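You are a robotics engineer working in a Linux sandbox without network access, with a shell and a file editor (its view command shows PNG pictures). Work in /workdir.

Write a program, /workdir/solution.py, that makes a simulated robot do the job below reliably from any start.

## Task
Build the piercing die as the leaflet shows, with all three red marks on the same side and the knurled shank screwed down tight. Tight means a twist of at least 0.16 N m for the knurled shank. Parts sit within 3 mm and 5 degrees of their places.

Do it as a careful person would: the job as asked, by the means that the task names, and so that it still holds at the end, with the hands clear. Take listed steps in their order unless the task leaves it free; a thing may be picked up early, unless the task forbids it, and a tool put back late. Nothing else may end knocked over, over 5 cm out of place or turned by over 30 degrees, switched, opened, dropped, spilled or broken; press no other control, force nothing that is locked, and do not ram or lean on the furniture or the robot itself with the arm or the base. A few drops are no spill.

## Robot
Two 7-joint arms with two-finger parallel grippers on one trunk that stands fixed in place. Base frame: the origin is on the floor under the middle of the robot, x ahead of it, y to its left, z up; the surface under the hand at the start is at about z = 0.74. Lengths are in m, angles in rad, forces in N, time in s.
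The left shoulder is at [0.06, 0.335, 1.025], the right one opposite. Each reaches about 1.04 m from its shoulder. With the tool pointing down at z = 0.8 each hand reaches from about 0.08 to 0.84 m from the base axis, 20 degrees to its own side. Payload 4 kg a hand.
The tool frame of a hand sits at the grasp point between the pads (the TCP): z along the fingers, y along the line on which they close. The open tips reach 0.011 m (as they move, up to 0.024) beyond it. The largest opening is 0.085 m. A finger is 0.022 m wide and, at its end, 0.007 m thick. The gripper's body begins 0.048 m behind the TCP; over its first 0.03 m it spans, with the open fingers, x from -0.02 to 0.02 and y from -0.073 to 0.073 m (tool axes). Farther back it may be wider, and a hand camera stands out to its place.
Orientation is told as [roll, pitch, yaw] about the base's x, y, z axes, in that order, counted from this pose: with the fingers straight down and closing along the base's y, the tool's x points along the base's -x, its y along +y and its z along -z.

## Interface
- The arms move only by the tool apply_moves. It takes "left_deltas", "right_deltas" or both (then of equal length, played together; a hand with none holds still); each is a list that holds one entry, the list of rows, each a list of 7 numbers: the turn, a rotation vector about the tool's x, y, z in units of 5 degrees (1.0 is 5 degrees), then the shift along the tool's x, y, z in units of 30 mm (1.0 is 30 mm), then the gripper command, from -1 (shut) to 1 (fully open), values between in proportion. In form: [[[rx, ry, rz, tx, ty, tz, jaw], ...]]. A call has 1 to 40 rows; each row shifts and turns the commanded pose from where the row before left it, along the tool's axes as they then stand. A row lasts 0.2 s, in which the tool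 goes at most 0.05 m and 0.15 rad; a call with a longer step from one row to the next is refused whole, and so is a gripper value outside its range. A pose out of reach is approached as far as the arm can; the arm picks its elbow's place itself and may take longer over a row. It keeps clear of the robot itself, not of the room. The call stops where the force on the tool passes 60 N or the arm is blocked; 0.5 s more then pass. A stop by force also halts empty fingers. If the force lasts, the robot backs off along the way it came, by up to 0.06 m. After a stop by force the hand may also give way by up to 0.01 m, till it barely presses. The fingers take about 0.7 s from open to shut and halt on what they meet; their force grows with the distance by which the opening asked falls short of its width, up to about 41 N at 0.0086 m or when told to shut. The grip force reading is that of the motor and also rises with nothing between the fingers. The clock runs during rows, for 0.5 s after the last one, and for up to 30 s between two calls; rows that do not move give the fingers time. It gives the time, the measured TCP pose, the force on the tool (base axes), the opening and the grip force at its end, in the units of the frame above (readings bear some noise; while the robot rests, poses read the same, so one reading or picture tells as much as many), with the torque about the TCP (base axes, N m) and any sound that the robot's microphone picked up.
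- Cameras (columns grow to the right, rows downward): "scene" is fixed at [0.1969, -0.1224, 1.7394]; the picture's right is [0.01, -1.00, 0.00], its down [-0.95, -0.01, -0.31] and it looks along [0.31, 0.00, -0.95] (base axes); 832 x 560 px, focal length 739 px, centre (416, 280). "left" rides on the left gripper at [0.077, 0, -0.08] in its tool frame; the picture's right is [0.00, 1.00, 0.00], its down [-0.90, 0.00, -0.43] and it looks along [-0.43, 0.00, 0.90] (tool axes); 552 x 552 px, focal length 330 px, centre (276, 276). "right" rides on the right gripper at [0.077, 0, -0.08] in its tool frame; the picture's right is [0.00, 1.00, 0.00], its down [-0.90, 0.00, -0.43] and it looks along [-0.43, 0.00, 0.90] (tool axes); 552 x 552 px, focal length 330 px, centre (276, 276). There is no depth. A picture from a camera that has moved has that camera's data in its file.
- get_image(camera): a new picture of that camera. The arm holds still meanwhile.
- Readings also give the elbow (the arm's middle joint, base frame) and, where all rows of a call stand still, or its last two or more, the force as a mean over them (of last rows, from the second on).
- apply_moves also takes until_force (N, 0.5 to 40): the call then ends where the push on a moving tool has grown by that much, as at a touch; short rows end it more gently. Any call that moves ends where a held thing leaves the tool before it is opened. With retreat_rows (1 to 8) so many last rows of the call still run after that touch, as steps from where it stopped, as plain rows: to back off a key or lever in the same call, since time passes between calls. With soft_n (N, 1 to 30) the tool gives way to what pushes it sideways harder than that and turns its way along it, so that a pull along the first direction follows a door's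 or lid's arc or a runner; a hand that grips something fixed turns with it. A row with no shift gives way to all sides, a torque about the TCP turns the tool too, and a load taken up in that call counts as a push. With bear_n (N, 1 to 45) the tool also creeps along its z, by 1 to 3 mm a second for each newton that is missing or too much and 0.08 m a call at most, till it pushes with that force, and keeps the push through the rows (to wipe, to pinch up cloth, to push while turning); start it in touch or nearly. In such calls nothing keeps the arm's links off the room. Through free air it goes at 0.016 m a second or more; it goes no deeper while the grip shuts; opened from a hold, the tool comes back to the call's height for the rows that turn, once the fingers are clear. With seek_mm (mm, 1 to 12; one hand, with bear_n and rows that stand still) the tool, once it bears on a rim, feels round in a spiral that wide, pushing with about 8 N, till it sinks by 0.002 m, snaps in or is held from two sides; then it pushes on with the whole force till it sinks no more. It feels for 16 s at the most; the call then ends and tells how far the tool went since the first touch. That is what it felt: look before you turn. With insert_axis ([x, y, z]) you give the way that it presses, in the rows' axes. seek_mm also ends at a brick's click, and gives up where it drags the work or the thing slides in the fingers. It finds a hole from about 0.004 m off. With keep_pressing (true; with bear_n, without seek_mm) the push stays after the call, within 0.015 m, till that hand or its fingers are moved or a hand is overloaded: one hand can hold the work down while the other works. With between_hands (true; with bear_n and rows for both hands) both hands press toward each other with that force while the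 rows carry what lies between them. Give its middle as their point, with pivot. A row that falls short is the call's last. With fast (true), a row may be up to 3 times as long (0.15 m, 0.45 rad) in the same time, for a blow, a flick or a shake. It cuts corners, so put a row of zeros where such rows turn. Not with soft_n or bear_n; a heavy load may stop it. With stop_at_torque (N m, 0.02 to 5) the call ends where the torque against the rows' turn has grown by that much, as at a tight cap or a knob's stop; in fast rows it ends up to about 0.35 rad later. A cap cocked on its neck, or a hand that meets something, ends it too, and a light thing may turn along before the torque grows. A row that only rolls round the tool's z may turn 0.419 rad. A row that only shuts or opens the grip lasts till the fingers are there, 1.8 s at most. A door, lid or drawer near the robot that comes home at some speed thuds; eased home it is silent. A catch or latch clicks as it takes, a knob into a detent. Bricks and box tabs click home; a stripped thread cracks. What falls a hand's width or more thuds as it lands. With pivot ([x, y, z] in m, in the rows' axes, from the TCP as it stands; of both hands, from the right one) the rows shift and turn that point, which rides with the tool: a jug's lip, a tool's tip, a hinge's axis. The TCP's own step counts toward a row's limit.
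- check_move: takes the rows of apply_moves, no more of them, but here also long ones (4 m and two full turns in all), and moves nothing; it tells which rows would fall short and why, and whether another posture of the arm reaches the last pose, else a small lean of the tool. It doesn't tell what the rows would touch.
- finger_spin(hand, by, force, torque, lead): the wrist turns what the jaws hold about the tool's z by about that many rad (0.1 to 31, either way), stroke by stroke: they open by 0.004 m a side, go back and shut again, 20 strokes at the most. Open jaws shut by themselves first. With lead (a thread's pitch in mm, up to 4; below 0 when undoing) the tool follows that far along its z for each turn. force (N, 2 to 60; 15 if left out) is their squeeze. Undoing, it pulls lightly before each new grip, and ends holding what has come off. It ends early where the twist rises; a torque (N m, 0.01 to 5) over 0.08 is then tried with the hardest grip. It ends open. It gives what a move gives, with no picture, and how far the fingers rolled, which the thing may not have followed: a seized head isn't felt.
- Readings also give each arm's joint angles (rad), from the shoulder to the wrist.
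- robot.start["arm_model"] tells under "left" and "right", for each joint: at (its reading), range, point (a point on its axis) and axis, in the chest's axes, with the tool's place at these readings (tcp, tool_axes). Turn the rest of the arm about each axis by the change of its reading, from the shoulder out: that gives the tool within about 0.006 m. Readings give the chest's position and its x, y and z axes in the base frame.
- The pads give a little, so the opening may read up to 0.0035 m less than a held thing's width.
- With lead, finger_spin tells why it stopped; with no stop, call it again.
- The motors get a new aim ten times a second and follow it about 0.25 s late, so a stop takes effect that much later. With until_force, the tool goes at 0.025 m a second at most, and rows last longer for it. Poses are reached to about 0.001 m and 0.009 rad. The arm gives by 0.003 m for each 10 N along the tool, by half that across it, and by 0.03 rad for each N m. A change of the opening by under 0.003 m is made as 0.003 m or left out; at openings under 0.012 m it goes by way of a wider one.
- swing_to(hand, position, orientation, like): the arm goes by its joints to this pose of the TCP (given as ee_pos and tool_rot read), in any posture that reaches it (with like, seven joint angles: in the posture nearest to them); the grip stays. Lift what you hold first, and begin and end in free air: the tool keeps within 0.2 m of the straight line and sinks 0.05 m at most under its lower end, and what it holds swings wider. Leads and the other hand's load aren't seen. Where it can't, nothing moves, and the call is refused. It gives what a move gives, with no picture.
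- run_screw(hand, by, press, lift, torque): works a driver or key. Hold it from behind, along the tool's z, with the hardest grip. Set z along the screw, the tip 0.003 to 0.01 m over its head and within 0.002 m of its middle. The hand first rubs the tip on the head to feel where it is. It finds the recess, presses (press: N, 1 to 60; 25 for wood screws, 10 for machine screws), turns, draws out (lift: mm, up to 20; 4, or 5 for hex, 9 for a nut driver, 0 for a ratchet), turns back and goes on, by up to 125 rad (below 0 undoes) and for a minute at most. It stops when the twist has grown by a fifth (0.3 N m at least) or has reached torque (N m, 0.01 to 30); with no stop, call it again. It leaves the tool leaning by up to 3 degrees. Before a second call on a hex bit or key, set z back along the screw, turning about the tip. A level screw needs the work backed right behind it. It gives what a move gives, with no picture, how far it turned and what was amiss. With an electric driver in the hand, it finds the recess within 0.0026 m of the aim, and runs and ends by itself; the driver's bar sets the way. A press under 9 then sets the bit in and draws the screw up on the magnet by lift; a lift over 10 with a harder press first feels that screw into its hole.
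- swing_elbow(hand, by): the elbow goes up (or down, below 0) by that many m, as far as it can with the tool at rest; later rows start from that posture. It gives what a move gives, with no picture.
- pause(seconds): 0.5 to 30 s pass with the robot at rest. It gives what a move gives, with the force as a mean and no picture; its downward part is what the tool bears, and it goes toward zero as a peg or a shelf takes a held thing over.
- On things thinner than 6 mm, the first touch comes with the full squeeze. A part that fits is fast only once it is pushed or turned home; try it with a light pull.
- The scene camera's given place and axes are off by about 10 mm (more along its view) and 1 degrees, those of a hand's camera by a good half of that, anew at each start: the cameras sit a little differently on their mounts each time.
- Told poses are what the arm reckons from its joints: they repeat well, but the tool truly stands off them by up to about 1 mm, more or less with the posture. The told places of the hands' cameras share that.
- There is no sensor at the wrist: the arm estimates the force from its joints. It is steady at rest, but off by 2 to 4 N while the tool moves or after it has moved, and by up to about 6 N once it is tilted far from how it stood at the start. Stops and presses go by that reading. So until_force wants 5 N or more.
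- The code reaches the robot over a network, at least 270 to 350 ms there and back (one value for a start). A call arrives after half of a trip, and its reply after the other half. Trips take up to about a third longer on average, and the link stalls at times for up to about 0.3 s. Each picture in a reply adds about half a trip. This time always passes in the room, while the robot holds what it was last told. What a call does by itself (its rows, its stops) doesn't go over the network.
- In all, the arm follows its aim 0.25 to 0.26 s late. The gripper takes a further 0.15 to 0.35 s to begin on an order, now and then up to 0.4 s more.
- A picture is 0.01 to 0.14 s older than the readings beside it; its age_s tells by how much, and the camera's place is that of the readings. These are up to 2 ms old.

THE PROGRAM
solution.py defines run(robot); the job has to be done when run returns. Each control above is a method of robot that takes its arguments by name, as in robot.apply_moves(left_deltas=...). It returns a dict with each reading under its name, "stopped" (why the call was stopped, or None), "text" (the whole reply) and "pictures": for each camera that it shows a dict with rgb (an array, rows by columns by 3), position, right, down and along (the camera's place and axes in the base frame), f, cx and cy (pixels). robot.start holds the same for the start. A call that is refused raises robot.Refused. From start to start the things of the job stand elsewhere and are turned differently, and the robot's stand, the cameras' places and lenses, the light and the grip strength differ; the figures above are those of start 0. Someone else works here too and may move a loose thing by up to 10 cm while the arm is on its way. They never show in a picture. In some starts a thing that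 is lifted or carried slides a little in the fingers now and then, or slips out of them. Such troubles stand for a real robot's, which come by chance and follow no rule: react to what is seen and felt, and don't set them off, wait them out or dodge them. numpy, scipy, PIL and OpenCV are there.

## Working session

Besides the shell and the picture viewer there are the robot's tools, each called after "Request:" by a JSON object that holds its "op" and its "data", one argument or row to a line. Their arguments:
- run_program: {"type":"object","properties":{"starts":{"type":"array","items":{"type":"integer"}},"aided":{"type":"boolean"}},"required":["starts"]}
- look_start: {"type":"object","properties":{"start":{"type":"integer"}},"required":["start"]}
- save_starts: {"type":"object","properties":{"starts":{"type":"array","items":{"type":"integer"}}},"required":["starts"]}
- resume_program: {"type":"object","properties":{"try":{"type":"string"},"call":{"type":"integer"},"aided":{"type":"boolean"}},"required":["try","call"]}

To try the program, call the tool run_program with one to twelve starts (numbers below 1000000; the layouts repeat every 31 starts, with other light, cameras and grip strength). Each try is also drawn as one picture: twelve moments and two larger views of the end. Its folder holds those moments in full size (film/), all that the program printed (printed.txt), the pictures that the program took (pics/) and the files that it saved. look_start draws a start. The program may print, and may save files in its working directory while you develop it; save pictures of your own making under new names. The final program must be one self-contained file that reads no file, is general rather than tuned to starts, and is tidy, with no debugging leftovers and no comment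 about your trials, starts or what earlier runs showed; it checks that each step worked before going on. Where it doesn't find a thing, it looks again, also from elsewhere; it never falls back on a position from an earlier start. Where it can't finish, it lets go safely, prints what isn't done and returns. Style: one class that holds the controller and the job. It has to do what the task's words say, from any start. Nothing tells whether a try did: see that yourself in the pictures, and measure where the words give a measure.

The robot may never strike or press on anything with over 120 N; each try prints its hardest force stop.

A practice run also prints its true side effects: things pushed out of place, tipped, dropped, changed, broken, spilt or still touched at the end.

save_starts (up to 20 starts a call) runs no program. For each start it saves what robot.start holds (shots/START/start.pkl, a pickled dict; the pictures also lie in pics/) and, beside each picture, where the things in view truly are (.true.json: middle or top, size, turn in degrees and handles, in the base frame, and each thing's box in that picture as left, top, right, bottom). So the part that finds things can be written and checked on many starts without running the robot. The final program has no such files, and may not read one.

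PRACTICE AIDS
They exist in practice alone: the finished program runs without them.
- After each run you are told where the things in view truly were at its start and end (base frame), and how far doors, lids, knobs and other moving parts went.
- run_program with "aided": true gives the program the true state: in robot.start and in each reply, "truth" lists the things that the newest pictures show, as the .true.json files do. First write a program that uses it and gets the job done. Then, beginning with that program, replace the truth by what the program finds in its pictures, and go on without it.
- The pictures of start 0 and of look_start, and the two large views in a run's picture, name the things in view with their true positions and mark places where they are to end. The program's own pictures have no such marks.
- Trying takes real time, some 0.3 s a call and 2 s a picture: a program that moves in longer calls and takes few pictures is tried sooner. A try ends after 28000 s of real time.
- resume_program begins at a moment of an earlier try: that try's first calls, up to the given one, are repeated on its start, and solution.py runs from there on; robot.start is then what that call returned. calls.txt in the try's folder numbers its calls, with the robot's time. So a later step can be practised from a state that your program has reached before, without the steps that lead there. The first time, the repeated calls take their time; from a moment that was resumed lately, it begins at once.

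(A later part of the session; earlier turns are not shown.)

```bash
cd /workdir && cat dev/job.py | head -420
```

```text
# ---------------------------------------------------------------- arm and hand

def tool_pose(reading, hand):
    pose = shift(*np.multiply(reading[hand + "_ee_pos"], 1000))
    pose[:3, :3] = Rotation.from_euler("xyz", reading[hand + "_tool_rot"]).as_matrix()
    return pose @ turn(y=np.pi)


def tool_at(x, y, z, lean_x, lean_y, yaw):
    return shift(x, y, z) @ turn(lean_x, lean_y) @ turn(z=yaw) @ turn(y=np.pi)


def posture_of(hand, tools):
    """How the arm stands at one or many tool poses; roll is 0 with the camera outward."""
    axis, front = tools[..., :3, 2], tools[..., :3, 0]
    line = tools[..., :3, 3] - WRIST_TO_TOOL * axis - np.multiply(SHOULDER, (1, SIDES[hand], 1))
    stretch = norm(line, axis=-1)
    bearing = np.arctan2(line[..., 1], line[..., 0])
    slope = np.arcsin(line[..., 2] / stretch) - np.arccos(np.clip(
        (stretch ** 2 + FOREARM ** 2 - UPPER_ARM ** 2) / (2 * stretch * FOREARM), -1, 1))
    outward = axis[..., 0] * np.cos(bearing) + axis[..., 1] * np.sin(bearing)
    bend = np.arccos(np.clip(outward * np.cos(slope) + axis[..., 2] * np.sin(slope), -1, 1))
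    level = front[..., :2] + axis[..., :2] * front[..., 2:] / (1 + 1e-9 - axis[..., 2:])
    roll = wrapped(np.arctan2(level[..., 1], level[..., 0]) - bearing)
    return Record(stretch=stretch, bearing=bearing, bend=bend, roll=roll,
                  lean=np.arccos(np.clip(-axis[..., 2], -1, 1)))


def effort(hand, tools):
    """How awkward tool poses are for the arm; infinite where they are out of its reach."""
    arm = posture_of(hand, tools)
    across = -SIDES[hand] * tools[..., 1, 3]
    cost = (2 * arm.lean + 0.04 * arm.roll ** 2 + np.maximum(arm.stretch - 690, 0) / 80
            + np.maximum(across, 0) / 600 + 2 * np.maximum(0.4 - arm.bend, 0))
    possible = ((arm.stretch > 280) & (arm.stretch < 724) & (arm.bend > 0.15) & (arm.bend < 1.9)
                & (abs(arm.roll) < 2.4) & (arm.lean < 1.1) & (across < 240))
    return np.where(possible, cost, np.inf)


def tools_between(hand, start, goal, step, angle):
    """Poses from start to goal that keep the wrist's roll within its range."""
    ends = []
    for tool in (start, goal):
        arm = posture_of(hand, tool)
        lean = np.cross(tool[:3, 2], UP)[:2] / np.sinc(arm.lean / np.pi)
        ends.append(np.r_[tool[:3, 3], lean, arm.bearing + arm.roll + np.pi])
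    way = ends[1] - ends[0]
    count = 2 + int(max(norm(way[:3]) / step, norm(way[3:]) / angle))
    return np.array([tool_at(*values) for values in np.linspace(*ends, count)])


def rows_along(start, tools, opening, step, angle):
    rows = []
    for tool in tools:
        way, twist = tool[:3, 3] - start[:3, 3], rotation_of(inverse(start) @ tool)
        count = 1 + int(max(norm(way) / step, norm(twist) / angle))
        for _ in range(count):
            row = np.r_[twist / np.radians(5), way @ start[:3, :3] / 30] / count
            rows.append(row.tolist() + [2 * opening / OPEN - 1])
            start = shift(*way / count) @ start @ turn(*twist / count)
    return rows


def tip_length(opening):
    """How far the finger tips reach beyond the tool's point."""
    return np.sqrt(57.2 ** 2 - (opening / 2 - 5.4) ** 2) - 32.8


def finger_blinds(tool, opening):
    """Boxes round the fingers, for what they hide from the hand's camera."""
    tip, half = tip_length(opening), opening / 2
    boxes = [(12.5, half - 0.2, half + 15, tip - 40, tip + 1.5), (20, half, half + 36, -60, tip - 38)]
    return [Record(shape=shape([(x, (outer - inner) / 2, back, front)], BLACK),
                   pose=tool @ shift(y=side * (inner + outer) / 2))
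            for x, inner, outer, back, front in boxes for side in (-1, 1)]


def hand_balls(opening):
    """Fingers, gripper, camera and wrist as rows of centre and radius in the tool frame."""
    tip, half = tip_length(opening), opening / 2
    balls = [(x, half + y, tip - back, 0) for back in (0, 6, 14, 24, 34)
             for x in (-11, -5, 0, 5, 11) for y in ((0, 7, 13) if back else (0, 7))]
    balls += [(x, half + 17, tip - 44, 14) for x in (-6, 6)]
    balls += [(0, 12, -66, 20), (0, 35, -66, 20), (0, 55, -56, 20), (55, 25, -172, 28)]
    balls += [(x, -y, z, radius) for x, y, z, radius in balls]
    balls += [(77, 0, -84, 22), (60, 0, -120, 25), (-55, 0, -130, 28), (0, 0, -110, 42)]
    return np.array(balls + [(0, 0, z, 50) for z in (-160, -220, -290)], float)


def part_balls(item):
    """Points on a thing's surface, as balls of no radius."""
    edges = []
    for a, b, bottom, top in item.shape.solids:
        for z in np.linspace(bottom, top, 2 + int((top - bottom) / 30)):
            edges += (rectangle_edges(a, b, z) + [line_edge((0, -b, z), (0, b, z))] if b
                      else [circle_edge(0, 0, z, a)])
    return np.pad(apply(item.pose, np.vstack(edges)[::2, :3]), [(0, 0), (0, 1)])


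def gaps(tools, balls, scene):
    """The room that the balls have at each tool pose (columns) to the table and each thing."""
    points = balls[:, :3] @ tools[:, :3, :3].transpose(0, 2, 1) + tools[:, None, :3, 3]
    distances = [points[..., 2] - TABLE] + [
        distance_to(item, points.reshape(-1, 3)).reshape(len(tools), -1) for item in scene]
    return (np.array(distances) - balls[:, 3]).min(2)


def like_poses(kind, pose, spins=24):
    """All poses in which a part looks as it does in this one."""
    form = SHAPES[kind]
    if not form.round:
        return pose[None]
    poses = np.array([pose @ turn(z=2 * np.pi * k / spins) for k in range(spins)])
    if len(form.solids) == 1:
        poses = np.vstack([poses, poses @ shift(z=form.height) @ turn(x=np.pi)])
    return poses


def grips_of(kind):
    """The ways to hold a part, each with the tool's pose in the part's frame."""
    form = SHAPES[kind]
    a, b, bottom, top = form.solids[-1]
    overlap = GRIP_DEPTHS[kind]
    sides = [0] if form.round else [0, 1, 2, 3] if a == b else [1, 3]
    pitches = [-15, -5, 5, 15] + list(range(-170, 181, 10) if form.round else range(-40, 41, 10))
    skews = [0, 7, -7, 14, -14, 20, -20, 25, -25] if b > a else [0]
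    offsets = [0, -5, 5] if form.round else [0]
    heights = [top - overlap / 2] + [0.65 * top] * (top > 100)
    axis = np.outer(np.arange(bottom, top) + 0.5, UP)
    for side, pitch, skew, height in itertools.product(sides, pitches, np.radians(skews), heights):
        width = 2 * a * np.cos(skew) + top * abs(np.sin(skew))
        tip = tip_length(width)
        aimed = (shift(z=height) @ turn(z=side * np.pi / 2) @ turn(y=np.pi + np.radians(pitch))
                 @ turn(x=skew))
        for offset, short in itertools.product(offsets, (0, 2.5, 5, 8)):
            tool = aimed @ shift(offset, 0, overlap / 2 - short - tip)
            x, _, z = apply(inverse(tool), axis).T
            contact = np.sum((abs(x) < 11) & (z < tip) & (z > tip - 36))
            if contact < (14 if skew else 5):
                continue
            cost = (2 * max(0, 1 - contact / overlap) + 0.03 * (abs(offset) + short)
                    + (1 + abs(skew)) * bool(skew))
            for room, extra in ((20, 0), (10, 0.3)):
                yield Record(tool=tool, width=width, opening=width + room, cost=cost + extra)


# ---------------------------------------------------------------- the job

class Setback(Exception):
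    """A step did not work out; it may be tried again."""


class DieBuilder:
    """Controls the arms, of which one works while the other is parked, and builds the die."""

    def __init__(self, robot):
        self.robot = robot
        self.reading = robot.start
        self.aims = {hand: tool_pose(robot.start, hand) for hand in SIDES}
        self.mounts = {camera: np.eye(4) for camera in (*SIDES, "scene")}
        self.hand = "right"
        self.opening = OPEN
        self.held = None
        self.scene = []
        self.base = None
        self.built = []
        self.chance = np.random.default_rng(0)

    # ------------------------------------------------------------ moving

    @property
    def tool(self):
        return tool_pose(self.reading, self.hand)

    @property
    def aim(self):
        return self.aims[self.hand]

    @property
    def width(self):
        return 1000 * self.reading[self.hand + "_width"]

    def move(self, tools, step=35.0, **options):
        """Go through tool poses on straight lines; False if something stopped the hand."""
        rows = rows_along(self.aim, tools, self.opening, step, 0.145)
        for first in range(0, len(rows), 40):
            deltas = {self.hand + "_deltas": [rows[first:first + 40]]}
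            self.reading = self.robot.apply_moves(**deltas, **options)
            if self.reading["stopped"]:
                break
        error = inverse(tools[-1]) @ self.tool
        if self.reading["stopped"] or norm(error[:3, 3]) > 3:
            self.aims[self.hand] = self.tool
        else:
            gain = 0 if options else 0.35
            self.aims[self.hand] = tools[-1] @ nudge(gain * np.r_[error[:3, 3], rotation_of(error)])
        if self.held:
            self.held.part.pose = self.tool @ self.held.pose
            if self.width < self.held.least_width:
                raise Setback(f"the {self.held.part.kind} slipped out of the fingers")
        return not self.reading["stopped"]

    def rise(self, height, step=15.0, **options):
        return self.move([shift(z=height) @ self.aim], step, **options)

    def set_fingers(self, opening):
        self.opening = float(min(opening, OPEN))
        row = [0.0] * 6 + [2 * self.opening / OPEN - 1]
        self.reading = self.robot.apply_moves(**{self.hand + "_deltas": [[row]]})

    def obstacles(self):
        return without(self.scene, self.held and self.held.part)

    def lifts_to_clear(self, tools, opening):
        """How far each pose must be raised for the hand and its load to be in free air."""
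        balls = hand_balls(max(opening, self.width))
        if self.held:
            balls = np.vstack([balls, part_balls(thing(self.held.part.kind, self.held.pose))])
        lifts, low = np.zeros(len(tools)), np.ones(len(tools), bool)
        while low.any():
            room = gaps(tools[low] + np.multiply.outer(lifts[low], shift(z=1) - np.eye(4)),
                        balls, self.obstacles())
            room[0] -= 50
            missing = 20 - room.min(0)
            lifts[low] += np.where(missing > 0, missing + 2, 0)
            low[low] = missing > 0
        return lifts

    def travel(self, goal, opening=OPEN):
        """Go to a tool pose over everything that stands on the table."""
        opening = self.opening if self.held else opening
        tools = tools_between(self.hand, self.aim, goal, 28, 0.13)
        heights = tools[:, 2, 3] + self.lifts_to_clear(tools, opening)
        heights = np.max([np.pad(heights, 1, "edge")[k:k + len(tools)] for k in range(3)], axis=0)
        tools[:, 2, 3] = np.minimum(np.maximum.accumulate(heights),
                                    np.maximum.accumulate(heights[::-1])[::-1])
        if opening > self.opening and tools[0, 2, 3] > self.aim[2, 3] + 10:
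            self.move(tools[:1])
        self.opening = opening
        if not self.move([*tools, goal]):
            raise Setback("the arm was stopped on its way")
        if norm((self.tool - goal)[:3, 3]) > 2:
            self.move([goal])
        if norm((self.tool - goal)[:3, 3]) > 4 or norm(rotation_of(inverse(goal) @ self.tool)) > 0.05:
            raise Setback("the arm did not reach its pose")

    def in_reach(self, hand, goals):
        """Ask the robot whether the arm can go through these poses from where it is."""
        ends = [self.aims[hand], *goals]
        tools = np.vstack([tools_between(hand, *leg, 150, 0.6)[1:] for leg in zip(ends, goals)])
        rows = rows_along(ends[0], tools, OPEN, np.inf, np.inf)
        return "short" not in self.robot.check_move(**{hand + "_deltas": [rows[:40]]})["text"]

    def park(self):
        self.travel(tool_at(400, 450 * SIDES[self.hand], 1030, 0, 0, np.pi))

    def use(self, hand):
        if hand != self.hand:
            self.park()
            self.hand = hand

    def unfold(self):
        """Bring both arms into the elbow-up posture at their parking places."""
        for self.hand, side in SIDES.items():
            try:
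                self.reading = self.robot.swing_to(
                    hand=self.hand, position=[0.4, 0.45 * side, 1.03], orientation=[0, 0, np.pi],
                    like=[0.3 * side, 0.15, 0, 1.85, 0, 1.15, 0.3])
                self.aims[self.hand] = self.tool
            except self.robot.Refused:
                self.rise(30)
            self.park()

    # ------------------------------------------------------------ seeing

    def look(self, camera=None):
        blinds = [] if camera else finger_blinds(self.tool, self.width)
        camera = camera or self.hand
        picture = self.robot.get_image(camera=camera)["pictures"][camera]
        return make_view(picture, self.mounts[camera], blinds)

    def look_at(self, point, roll=0.0, distance=120.0, aside=(0, 0), least_lean=0.0, hand=None):
        """Point a hand at a place from the given distance and take a picture."""
        if self.held:
            hand, aside = self.hand, (40, 100)
        options = []
        for side, lean in itertools.product([hand] if hand else SIDES,
                                            np.arange(least_lean, 1, 0.05)):
            bearing = posture_of(side, tool_at(*point, 0, 0, 0)).bearing
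            tool = tool_at(*point, lean * np.sin(bearing), -lean * np.cos(bearing),
                           bearing + roll + np.pi) @ inverse(shift(*aside, distance))
            tool = shift(z=self.lifts_to_clear(tool[None], OPEN)[0]) @ tool
            options.append((effort(side, tool) + 0.4 * (side != self.hand), side, tool))
        cost, side, tool = min(options, key=lambda option: option[0])
        if np.isinf(cost):
            raise Setback("no hand can look at the place")
        self.use(side)
        self.travel(tool)
        return self.look()

    def survey(self, near):
        """Pictures of the table, each with the place and radius to search in it."""
        places = [(x, y, TABLE) for x in (430, 700) for y in (-480, -240, 0, 240, 480)]
        centre = np.array([560, 0, TABLE]) if near is None else near
        places.sort(key=lambda place: norm(place - centre))
        for place in [near] * (near is not None) + [None] + places:
            if place is None:
                self.park()
                yield self.look("scene"), (560, 0), 640
                continue
            with suppress(Setback):
                yield self.look_at(place, distance=210), place, 230

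    def family(self, item):
        """A thing and all that it carries."""
        return [item] + [member for other in self.scene if other.carrier is item
                         for member in self.family(other)]

    def put(self, item, pose):
        motion = pose @ inverse(item.pose)
        for member in self.family(item):
            member.pose = motion @ member.pose

    def ground(self, places, but):
        """The height of the table or of the level plate on it at each place."""
        heights = np.full(len(places), TABLE)
        for item in without(self.obstacles(), *self.family(but)):
            if not item.shape.round and item.shape.radius > but.shape.radius + 10:
                over = distance_to(item, np.c_[places, np.full(len(places), middle(item)[2])]) < 0
                heights[over] = np.maximum(heights[over], item.pose[2, 3] + item.shape.height)
        return heights

    def spot(self, view, item, centre, radius, play):
        """Search one picture for a thing, and move it to where it shows."""
        family = self.family(item)
        extras = [(member.kind, (inverse(item.pose) @ member.pose)[:3, 3]) for member in family[1:]]
        others = without(self.scene, *family)
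        rests = (REST_HEIGHT, 0) if item.kind == "upper die shoe" else (0,)
        quality, hit = max((search(view, item.kind, others, centre, radius,
                                   lambda places: self.ground(places, item) + rest,
                                   resting_tilts(item.shape), extras, play) for rest in rests),
                           key=lambda result: result[0])
        if quality < 0.65:
            return False
        if hit.shape.mark:
            turn_to_mark([view], hit, others)
        self.put(item, hit.pose)
        return True

    def track(self, views, item, spread=LEVEL):
        """Correct the pose of a thing that should be about where it was; False if it is not."""
        before = item.pose
        if refine(views, self.family(item), self.scene, spread) > 0.7:
            return True
        self.put(item, before)
        return False

    def study(self, item):
        """Measure a roughly placed thing in two close pictures."""
        views = []
        for roll in (-0.7, 0.7):
            views.append(self.look_at(middle(item), roll, 70 + 0.7 * item.shape.radius))
            if not self.spot(views[-1], item, middle(item), 45, 2):
                return False
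        if not tilt_of(item.pose) > 0.05:
            self.put(item, shift(*item.pose[:3, 3]) @ turn(z=yaw_of(item.pose)))
            return self.track(views, item, (3, 3, 3, 0, 0, 0.05))
        return self.track(views, item, (3, 3, 3, 0.1, 0.1, 0.1))

    def locate(self, item):
        """Find a thing that is not where it was, looking from ever more places."""
        for view, centre, radius in self.survey(middle(item) if item.pose[2, 3] else None):
            before = item.pose
            with suppress(Setback):
                if self.spot(view, item, centre, radius, 8) and self.study(item):
                    return
            self.put(item, before)
        raise Setback(f"the {item.kind} is nowhere to be seen")

    def calibrate(self, hand):
        """Find how the hand's camera sits, from pictures of the lower shoe."""
        sightings = []
        for roll, distance, aside in CALIBRATION_VIEWS:
            view = self.look_at(middle(self.base), roll * SIDES[hand], distance, aside, hand=hand)
            if self.spot(view, self.base, middle(self.base), 50, 8):
                sightings.append((view, thing(self.base.kind, self.base.pose)))
        if len(sightings) < len(CALIBRATION_VIEWS) - 1:
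            return False
        fit = fit_mount(sightings, without(self.scene, self.base))
        if fit.misfit > 1.2:
            return False
        self.mounts[hand], self.base.pose = fit.mount, fit.pose
        return True

    def take_stock(self):
        """Find the kit and calibrate both hand cameras."""
        self.base, *others = (thing(kind, np.eye(4)) for kind in (
            "lower die shoe", "pillar board", "upper die shoe", "punch board", "knurled shank"))
        self.scene = [self.base] + others + [thing(kind, shift(*at), board) for board in others
                                             for kind, at in KITS.get(board.kind, ())]
        missing = [self.base] + others
        for view, centre, radius in self.survey(None):
            missing = [item for item in missing if not self.spot(view, item, centre, radius, 12)]
            if not missing:
                break
        for hand in ("right", "left"):
            views = self.survey(None)
            while not (self.base.pose[2, 3] and self.calibrate(hand)):
                if not any(self.spot(view, self.base, *area, 12) for view, *area in views):
                    raise Setback("the lower die shoe is nowhere to be seen")
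        for item in others:
            with suppress(Setback):
                if item.pose[2, 3] and self.study(item):
                    continue
            self.locate(item)

    # ------------------------------------------------------------ handling
```

```bash
cd /workdir && cat dev/job.py | tail -n +421; cat dev/debug.py; cat dev/tv.py; cat dev/lg.sh dev/calls.py dev/slides.py dev/t5.py
```

```text
    def plan(self, part, goal):
        """The best hand and grip to take a part and bring it to a pose, or None."""
        grips = list(grips_of(part.kind))
        in_part = np.array([grip.tool for grip in grips])[:, None]
        ends = [like_poses(part.kind, pose) @ in_part for pose in (part.pose, goal)]
        others = without(self.scene, part)
        nearby = [[item for item in others if distance_to(item, pose[None, :3, 3])[0] < 220]
                  for pose in (part.pose, goal)]
        lifts = shift(z=HOVER), shift(z=SEATS[part.kind].depth + 14)
        options = []
        for hand in SIDES:
            efforts = [np.maximum(effort(hand, tools), effort(hand, lift @ tools))
                       for tools, lift in zip(ends, lifts)]
            for index, grip in enumerate(grips):
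                cost = grip.cost + 0.1 * (hand != self.hand)
                costs = [row[index] for row in efforts]
                options.append((cost + costs[0].min() + costs[1].min(), cost, costs, hand, index))
        best = None
        for bound, cost, costs, hand, index in sorted(options, key=lambda option: option[0]):
            if bound >= (best.cost if best else np.inf):
                break
            grip, chosen = grips[index], []
            for end, opening in enumerate((grip.opening, grip.width + 8)):
                usable = np.isfinite(costs[end])
                tools = ends[end][index][usable]
                balls = np.vstack([hand_balls(grip.width), hand_balls(opening)])
                room = gaps(tools, balls, nearby[end])
                own = gaps(grip.tool[None], hand_balls(grip.width + 3),
                           [thing(part.kind, np.eye(4))])[1]
                total = costs[end][usable] + 0.06 * np.maximum(6 - room, 0).sum(0)
                total[np.minimum(room.min(0), own) < 0.5] = np.inf
                cost += total.min()
                chosen.append(tools[total.argmin()])
                if cost >= (best.cost if best else np.inf):
                    break
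            else:
                pick, place = chosen
                if self.in_reach(hand, [lifts[0] @ pick, pick, lifts[1] @ place, place]):
                    best = Record(cost=cost, hand=hand, grip=grip, pick=pick, place=place)
        return best

    def take(self, part, plan):
        """Grip a part as planned, after a last look at it."""
        self.use(plan.hand)
        self.travel(shift(z=HOVER) @ plan.pick, plan.grip.opening)
        view, planned = self.look(), part.pose
        standing = tilt_of(part.pose) < 0.05
        if part.carrier and not self.track([view], part.carrier):
            self.locate(part.carrier)
            raise Setback(f"the {part.carrier.kind} had been moved")
        if not self.track([view], part, (2, 2, 0, 0, 0, 0 if part.shape.round and standing else 0.05)):
            part.carrier = None
            self.locate(part)
            raise Setback(f"the {part.kind} had been moved")
        pick = part.pose @ inverse(planned) @ plan.pick
        if not self.move([shift(z=25) @ pick, pick], step=5, until_force=10):
            raise Setback(f"the fingers met something at the {part.kind}")
        self.set_fingers(0)
        error = inverse(self.tool) @ pick
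        pose = nudge([error[0, 3], 0, error[2, 3], 0, rotation_of(error)[1], 0])
        part.carrier = None
        self.held = Record(part=part, pose=pose @ inverse(plan.grip.tool),
                           least_width=2 * part.shape.solids[-1][0] - 3)
        if not self.held.least_width < self.width < plan.grip.width + 3:
            raise Setback(f"the fingers missed the {part.kind}")
        self.rise(25, step=8)

    def let_go(self):
        self.held = None
        self.set_fingers(self.width + 8)

    def measure_held(self, view):
        """Correct the pose of the part in the fingers, where it may have slid or swung."""
        part, tool = self.held.part, self.tool
        frame = tool @ shift(z=tip_length(self.width) - GRIP_DEPTHS[part.kind] / 2)
        expected, fits = inverse(frame) @ part.pose, []
        for x, z, pitch in itertools.product((0, -4, 4), (0, 4, 8, -4), (0, -0.15, 0.15, -0.4, 0.4)):
            part.pose = frame @ nudge([x, 0, z, 0, pitch, 0]) @ expected
            spread = (3, 0.5, 3, 0.1, 0.1, 0.02) if fits else (0.7, 0.3, 0.3, 0.004, 0.01, 0.004)
            fits.append((refine([view], [part], self.scene, spread, frame), part.pose))
            if fits[0][0] > 0.85:
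                break
        quality, part.pose = max(fits, key=lambda fit: fit[0] + 0.08 * (fit is fits[0]))
        self.held.pose = inverse(tool) @ part.pose

    def tool_for(self, goal):
        """The nearest tool pose that brings the held part to the goal."""
        part = self.held.part
        if part.shape.round:
            goal = min(like_poses(part.kind, goal, 1), key=lambda pose: tilt_of(inverse(pose) @ part.pose))
            goal = goal @ turn(z=yaw_of(inverse(goal) @ part.pose))
        return goal @ inverse(self.held.pose)

    def sight_die(self, view, carrier):
        """Correct the poses of the die and of its plate that takes the next part."""
        return self.track([view], self.base) and (
            carrier is self.base or self.track([view], carrier, (1, 1, 0, 0, 0, 0.02)))

    def line_up(self, seat):
        """Bring the held part squarely over its seat, by pictures that show both."""
        hover = shift(z=seat.depth + 10)
        for _ in range(4):
            view = self.look()
            self.measure_held(view)
            if not seat.hidden and not self.sight_die(view, seat.carrier):
                self.locate(self.base)
            goal = hover @ self.tool_for(seat.carrier.pose @ seat.at)
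            error = inverse(self.tool) @ goal
            if norm(error[:3, 3]) < 6 and norm(rotation_of(error)) < 0.05:
                return
            self.travel(goal)
        raise Setback(f"the {self.held.part.kind} cannot be lined up with its seat")

    def insert(self, seat):
        """Lower the held part until it is home, lifting and looking again where it catches."""
        def short():
            return (self.tool - home)[2, 3]

        for x, y in POKES:
            self.line_up(seat)
            home = shift(x, y) @ self.tool_for(seat.carrier.pose @ seat.at)
            self.move([shift(z=seat.depth + 4) @ home], step=5)
            self.move([shift(z=-2) @ home], step=4, until_force=8)
            if seat.slack + 1.5 < short() < seat.depth - 3:
                self.move([shift(z=-8) @ home], step=3, until_force=25)
            if short() < seat.slack + 1.5:
                return
            self.move([shift(z=seat.depth + 10) @ home], step=8)
        raise Setback(f"the {self.held.part.kind} does not go into its seat")

    def standing_proud(self, view, part, seat):
        """How far the part stands above its seat, or None if it is not in it."""
        fits = []
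        for height in np.arange(0, seat.depth + 1, 2.0):
            part.pose = seat.carrier.pose @ seat.at @ shift(z=height)
            play = 0.2 if part.shape.round else 1.5
            quality = refine([view], [part], self.scene, (play, play, 0.7, 0, 0, 0.02 * play),
                             reaches=(4, 2.5, 1.5))
            fits.append((quality + 0.08 * (not fits), part.pose))
            if fits[0][0] > 0.93:
                break
        quality, part.pose = max(fits, key=lambda fit: fit[0])
        return (part.pose - seat.carrier.pose @ seat.at)[2, 3] if quality > 0.7 else None

    def press(self, part):
        """Push a part that stands proud down with the finger tips."""
        opening = 23.0 if part.kind in ("die spring", "guide bush") else 0.0
        top = apply(part.pose, UP * (part.shape.height + tip_length(opening)))
        arm = posture_of(self.hand, self.tool)
        self.travel(tool_at(*top + 6 * UP, 0, 0, arm.bearing + arm.roll + np.pi), opening)
        self.rise(-SEATS[part.kind].depth - 12, step=3, until_force=25)
        self.rise(HOVER)

    def check_seated(self, part, seat):
        for _ in range(3):
            view = self.look()
            self.sight_die(view, seat.carrier)
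            proud = self.standing_proud(view, part, seat)
            if proud is None:
                self.look_at(middle(part), self.chance.uniform(-1.5, 1.5), 80, hand=self.hand)
            elif proud > 2:
                self.press(part)
            else:
                part.pose, part.carrier = shift(z=-proud) @ part.pose, seat.carrier
                return
        self.locate(part)
        raise Setback(f"the {part.kind} is not in its seat")

    def install(self, part, seat):
        """Take a part to its seat, starting over where that fails."""
        for tries_left in reversed(range(8)):
            try:
                plan = self.plan(part, shift(z=seat.slack) @ seat.carrier.pose @ seat.at)
                if not plan:
                    raise Setback(f"no grip brings the {part.kind} to its seat")
                place = inverse(seat.carrier.pose) @ plan.place
                if seat.hidden:
                    view = self.look_at(middle(self.base), distance=170, hand=plan.hand)
                    if not self.track([view], self.base):
                        self.locate(self.base)
                self.take(part, plan)
                self.travel(shift(z=seat.depth - seat.slack + 12) @ seat.carrier.pose @ place)
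                self.insert(seat)
                self.let_go()
                self.rise(max(HOVER, seat.depth - part.shape.height + 25))
                return self.check_seated(part, seat)
            except Setback as setback:
                print(f"Trying again: {setback}.")
                if self.held:
                    self.let_go()
                    self.locate(part)
                if not tries_left:
                    raise

    def tighten(self, shank):
        """Screw the shank down until the twist rises to the torque."""
        top = shank.shape.height - GRIP_DEPTHS[shank.kind] + tip_length(28)
        point = apply(shank.pose, UP * top)
        tools = {hand: tool_at(*point, 0, 0, np.pi) for hand in SIDES}
        self.use(min(SIDES, key=lambda hand: posture_of(hand, tools[hand]).stretch))
        self.travel(shift(z=30) @ tools[self.hand], 45)
        self.sight_die(self.look(), shank.carrier)
        self.move([tool_at(*apply(shank.pose, UP * top), 0, 0, np.pi)], step=5, until_force=10)
        for _ in range(5):
            self.reading = self.robot.finger_spin(hand=self.hand, by=31, force=15, torque=TORQUE,
                                                  lead=THREAD_PITCH)
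            if self.reading["stopped"]:
                break
        self.aims[self.hand] = self.tool
        self.rise(35)
        roll = SIDES[self.hand] * self.reading[self.hand + "_joint angles"][6]
        self.move([self.aim @ turn(z=-roll * share) for share in (0.5, 1)])
        self.look()

    def build(self):
        self.unfold()
        self.take_stock()
        self.built = [self.base]
        for kind, spec in SEATS.items():
            carrier = next(item for item in self.built if item.kind == spec.on)
            for x, y in spec.places:
                part = next(item for item in without(self.scene, *self.built) if item.kind == kind)
                self.install(part, Record(carrier=carrier, at=shift(x, y, spec.foot), **vars(spec)))
                self.built.append(part)
        self.tighten(self.built[-1])
        self.park()


def run(robot):
    DieBuilder(robot).build()


# ======================= DEV ONLY =======================
import pickle as _pk, time as _tm, copy as _cp, traceback as _tb, builtins as _bi
_LOG = []
def _log(*a):
    _LOG.append(' '.join(str(x) for x in a))
    with open('log.txt', 'a') as f: f.write(_LOG[-1] + '\n')
def print(*a): _log('PRINT', *a); _bi.print(*a)
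def _ps(it):
    return '%s t%.1f y%.1f' % (np.round(middle(it), 1), np.degrees(tilt_of(it.pose)), np.degrees(yaw_of(it.pose)))
class _Robot:
    def __init__(s, r): s.r = r; s.start = r.start; s.Refused = r.Refused; s.n = 0; s.trace = []; s.truth = []; s.job = None; s.keep('start', {}, r.start)
    def keep(s, name, kw, r):
        q = dict(r); q['pictures'] = {k: {a: b for a, b in p.items() if a != 'rgb'} for k, p in r.get('pictures', {}).items()}
        st = None
        if name == 'get_image':
            st = _cp.deepcopy({k: v for k, v in vars(s.job).items() if k != 'robot'})
        s.trace.append((name, kw, q, st))
    def __getattr__(s, name):
        def call(**kw):
            try: r = getattr(s.r, name)(**kw)
            except s.Refused as e:
                _log('   REFUSED', name, e); s.trace.append((name, kw, str(e), None)); raise
            s.n += 1; s.keep(name, kw, r)
            if name == 'get_image':
                s.truth = r.get('truth') or []; _log('   pic', s.n, kw['camera'], 'trace', len(s.trace) - 1)
            elif name == 'check_move':
                if 'short' in r['text']: _log('   check', r['text'][:200])
            elif r['stopped'] or name != 'apply_moves' or 'until_force' in kw or 'sound' in r['text']:
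                h = s.job.hand
                ex = [l[:160] for l in r['text'].split('\n') if not l.startswith(('left', 'right', 'chest', 't:'))]
                _log('   #%d t%.0f' % (s.n, r['t']), name, {k: v for k, v in kw.items() if 'delta' not in k}, h, r[h + '_ee_pos'], 'F', r[h + '_wrist_force'], 'w', r[h + '_width'], ex or '')
            return r
        return call
def _near(job, it):
    T = [t for t in job.robot.truth if t['name'] == it.kind]
    if not T: return ''
    t = min(T, key=lambda t: norm(np.multiply(t['centre'], 1e3) - middle(it)))
    return 'ERR %s t%s y%s' % (np.round(middle(it) - np.multiply(t['centre'], 1e3), 1), t['tilt'], t['yaw'] + 90)
_Q = []
_refine, _search, _fit_mount = refine, search, fit_mount
def refine(*a, **k):
    q = _refine(*a, **k); _Q.append(round(float(q), 2)); return q
def search(*a, **k):
    n = len(_Q); r = _search(*a, **k); del _Q[n:]; _Q.append(round(float(r[0]), 2)); return r
def fit_mount(*a, **k):
    r = _fit_mount(*a, **k); _log('  mount', np.round(r.mount[:3, 3], 1), np.round(rotation_of(r.mount) * 1e3, 1), np.round(r.pose[:3, 3], 1), '%.4f misfit %.2f' % (yaw_of(r.pose), r.misfit)); return r
def _wrap(name, fmt):
    f = getattr(DieBuilder, name, None)
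    if f is None: return
    def g(s, *a, **k):
        n = len(_Q); t = _tm.process_time(); old = s.held and s.held.pose
        r = f(s, *a, **k)
        q = _Q[n:]
        _log(' ', name, fmt(s, a, r, old), 'q', q if len(q) < 4 else [q[0], 'max', max(q), len(q)], '%.1fs' % (_tm.process_time() - t)); return r
    setattr(DieBuilder, name, g)
def _d(p): return '%s %s' % (np.round(p[:3, 3], 1), np.round(np.degrees(rotation_of(p)), 1))
_wrap('spot', lambda s, a, r, o: '%s %s %s %s' % (a[1].kind, r, _ps(a[1]), _near(s, a[1])))
_wrap('track', lambda s, a, r, o: '%s %s %s %s' % (a[1].kind, r, _ps(a[1]), _near(s, a[1])))
_wrap('measure_held', lambda s, a, r, o: '%s foot moved %s turned %s %s' % (r, np.round((s.held.pose - o)[:3, 3], 1), np.round(np.degrees(rotation_of(s.held.pose @ inverse(o))), 1), _near(s, s.held.part)))
_wrap('standing_proud', lambda s, a, r, o: '%s %s off %s %s' % (a[1].kind, r if r is None else round(r, 1), _d(inverse(a[2].carrier.pose @ a[2].at) @ a[1].pose), _near(s, a[1])))
def _pl(s, a, r, o):
    if not r: return '%s None' % a[0].kind
    f = lambda t: 'lean %.0f roll %.1f str %.0f bend %.1f' % (lambda p: (np.degrees(p.lean), p.roll, p.stretch, p.bend))(posture_of(r.hand, t))
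    return '== %s t%.0f %s cost %.2f grip %.2f w%.0f/%.0f | %s | %s' % (a[0].kind, s.reading['t'], r.hand, r.cost, r.grip.cost, r.grip.width, r.grip.opening, f(r.pick), f(r.place))
_wrap('plan', _pl)
def run(robot):
    r = _Robot(robot); r.job = DieBuilder(r)
    try: r.job.build()
    except Exception:
        _log(_tb.format_exc()); _bi.print(_tb.format_exc()[-500:])
    _log('END t', r.job.reading['t'], 'cpu %.0f' % _tm.process_time())
    _pk.dump(r.trace, open('trace.pkl', 'wb'))
import sys,pickle,glob,time,json; sys.path.insert(0,'dev')
from sol import *
CAM=shift(77,-1,-78.6); CAM[:3,:3]=Rotation.from_matrix(np.c_[[0,1,0],[-.9026,0,-.4305],[-.4305,0,.9026]]).as_matrix()
def loadv(f,mount=np.eye(4),w=None):
    d=pickle.load(open(f,'rb')); (k,p),=d['pictures'].items()
    v=make_view(p,mount); v.rgb=p['rgb']; v.truth=d.get('truth')
    if k!='scene':
        v.tool=v.told@inverse(CAM); v.blinds=finger_blinds(v.tool,d['state'][k+'_width']*1e3 if 'state' in d else 85)
    return v
def draw(v,items,scene=None,sc=1):
    im=cv2.resize(v.rgb[...,::-1].copy(),None,fx=sc,fy=sc,interpolation=cv2.INTER_CUBIC)
    for it in items:
        P,_=outline(it,v.pose[:3,3],list(scene or items)+v.blinds)
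        for u in (project(v,P)+.5)*sc:
            if abs(u).max()<5000: cv2.circle(im,(int(u[0]),int(u[1])),0 if sc<2 else 1,(0,255,0),-1)
    return im
def mont(ims,cols,out='dev/a.png'):
    ims=list(ims)
    while len(ims)%cols: ims.append(ims[0]*0)
    cv2.imwrite(out,np.vstack([np.hstack(ims[i:i+cols]) for i in range(0,len(ims),cols)]))
def lev(z): return lambda g: np.full(len(g),z)
def truth0(s): return json.load(open(f'shots/{s%31}/pics/000_scene.true.json'))['things']
import copy,os,functools
@functools.lru_cache(4)
def trace(run):
    T=pickle.load(open(f'runs/{run}/trace.pkl','rb')); return T
class Fake:
    class Refused(Exception): pass
    def __init__(s,st): s.start=st
    def check_move(s,**k): return {'text':'ok'}
def at(run,i):
    """job state just before picture i, and its view"""
    T=trace(run); name,kw,r,st=T[i]; cam=kw['camera']
    f=sorted((f for f in glob.glob(f'runs/{run}/pics/*.png') if '/000_' not in f),key=lambda f:int(os.path.basename(f).split('_')[0]))[pics(run).index(i)]
    p=dict(r['pictures'][cam]); p['rgb']=cv2.imread(f)[...,::-1].copy()
    j=DieBuilder(Fake(T[0][2])); vars(j).update(copy.deepcopy(st))
    for it in j.scene: it.shape=SHAPES[it.kind]
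    j.robot.get_image=lambda camera:{'pictures':{camera:p}}
    v=j.look('scene' if cam=='scene' else None); v.rgb=p['rgb']; v.truth=r.get('truth')
    return j,v
def pics(run): return [i for i,t in enumerate(trace(run)) if t[0]=='get_image']
def zoom(v,items,scene,centre,half=70,size=440,label='',raw=False):
    c=np.clip(project(v,np.array([centre]))[0],0,830).astype(int); sc=size/(2*half+1)
    im=cv2.getRectSubPix(v.rgb[...,::-1].copy(),(2*half+1,)*2,tuple(map(float,c))); im=(255*(im/255.)**.75).astype(np.uint8)
    im=cv2.resize(im,(size,size),interpolation=cv2.INTER_CUBIC)
    for it in ([] if raw else items):
        m=match_edges(v,[it],scene,1.25)
        if m:
            for u,s in zip((project(v,m.points)-c+half+.5)*sc,m.strength): cv2.circle(im,(int(u[0]),int(u[1])),1,(0,255,0) if s>.5 else (0,0,255),-1)
    cv2.putText(im,label,(4,14),0,.45,(0,255,255),1); return im
#!/bin/sh
# lg.sh run : compact log
sed 's/\["stopped.* in row \([0-9]*\) (.* hand): the force on the tool changed.*/S\1/; s/apply_moves//; s/{.until_force.: \([0-9]*\)}/uf\1/; s/ [0-9.]*s$//; s/  */ /g; s/\[ /[/g; s/ die shoe//; s/guide //; s/piercing //; s/knurled //; s/ die / /' runs/$1/log.txt | awk '/^ pic/{p="@"$5; next} {print NR, p, $0; p=""}' | cut -c1-${W:-170}
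from tv import *
T=trace(sys.argv[1])
for i in range(int(sys.argv[2]),min(len(T),int(sys.argv[3])+1)):
    n,kw,r,st=T[i]
    if n in('get_image','check_move') or isinstance(r,str): print(i,n,r if isinstance(r,str) else r['text'][:150] if n=='check_move' else ''); continue
    h=kw.get('hand') or list(kw)[0].split('_')[0]
    if h not in SIDES: h='right'
    rows=np.array(kw[h+'_deltas'][0]) if n=='apply_moves' else np.zeros((0,7))
    print(i,n[:5],h[0],len(rows),kw.get('until_force',''),r['t'],r[h+'_ee_pos'],r[h+'_tool_rot'],'F',r[h+'_wrist_force'],'w',r[h+'_width'],'str %.0f'%posture_of(h,tool_pose(r,h)).stretch,np.round(r[h+'_joint angles'],2) if len(sys.argv)>4 else '',(r['stopped'] or '')[:70])
from tv import *
for run in sorted(os.path.basename(r) for a in sys.argv[1:] for r in glob.glob(f'runs/{a}*')):
    T=trace(run); o=[]; fresh=False
    for i,(name,kw,r,st) in enumerate(T):
        if name=='apply_moves' and not isinstance(r,str):
            rows=list(kw.values())[0][0]
            if len(rows)==1 and rows[0][6]==-1 and not any(rows[0][:6]): fresh=True
            if r['stopped'] and 'left the' in r['stopped']: o.append('SLIP@%d'%i)
        if name=='get_image' and st['held'] and fresh:
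            fresh=False; p=st['held'].part; tool=tool_pose(st['reading'],st['hand'])
            C=[t for t in r.get('truth',[]) if t['name']==p.kind]
            if not C: o.append(p.kind.split()[1][:3]+'?'); continue
            t=min(C,key=lambda t:norm(np.multiply(t['centre'],1e3)-middle(p)))
            e=(np.multiply(t['centre'],1e3)-middle(p))@tool[:3,:3]; tl=min(t['tilt'],180-t['tilt'])
            o.append(p.kind.split()[1][:3]+('@%d%s t%d'%(i,np.round(e,1),tl) if norm(e)>2 or tl>1 else ''))
    print(run,' '.join(o))
from tv import *
ims=[]
for a in sys.argv[1:]:
    run,i,kind,half=a.split(':'); run=run.replace('_','_start')
    i=min(pics(run),key=lambda k:abs(k-int(i))); j,v=at(run,i)
    if kind=='held': p=j.held.part
    else:
        n=int(kind[-1]) if kind[-1].isdigit() else 0
        p=[t for t in j.scene if kind.rstrip('012').replace('_',' ') in t.kind][n]
    if half=='0':
        c=apply(v.pose,[0,0,100]); ims.append(zoom(v,j.scene,j.scene,c,275,560,f'{run} {i}'))
    else: ims.append(zoom(v,j.family(p),j.scene,middle(p),abs(int(half)),560,f'{run} {i} {p.kind}',int(half)<0))
mont(ims,3)
```

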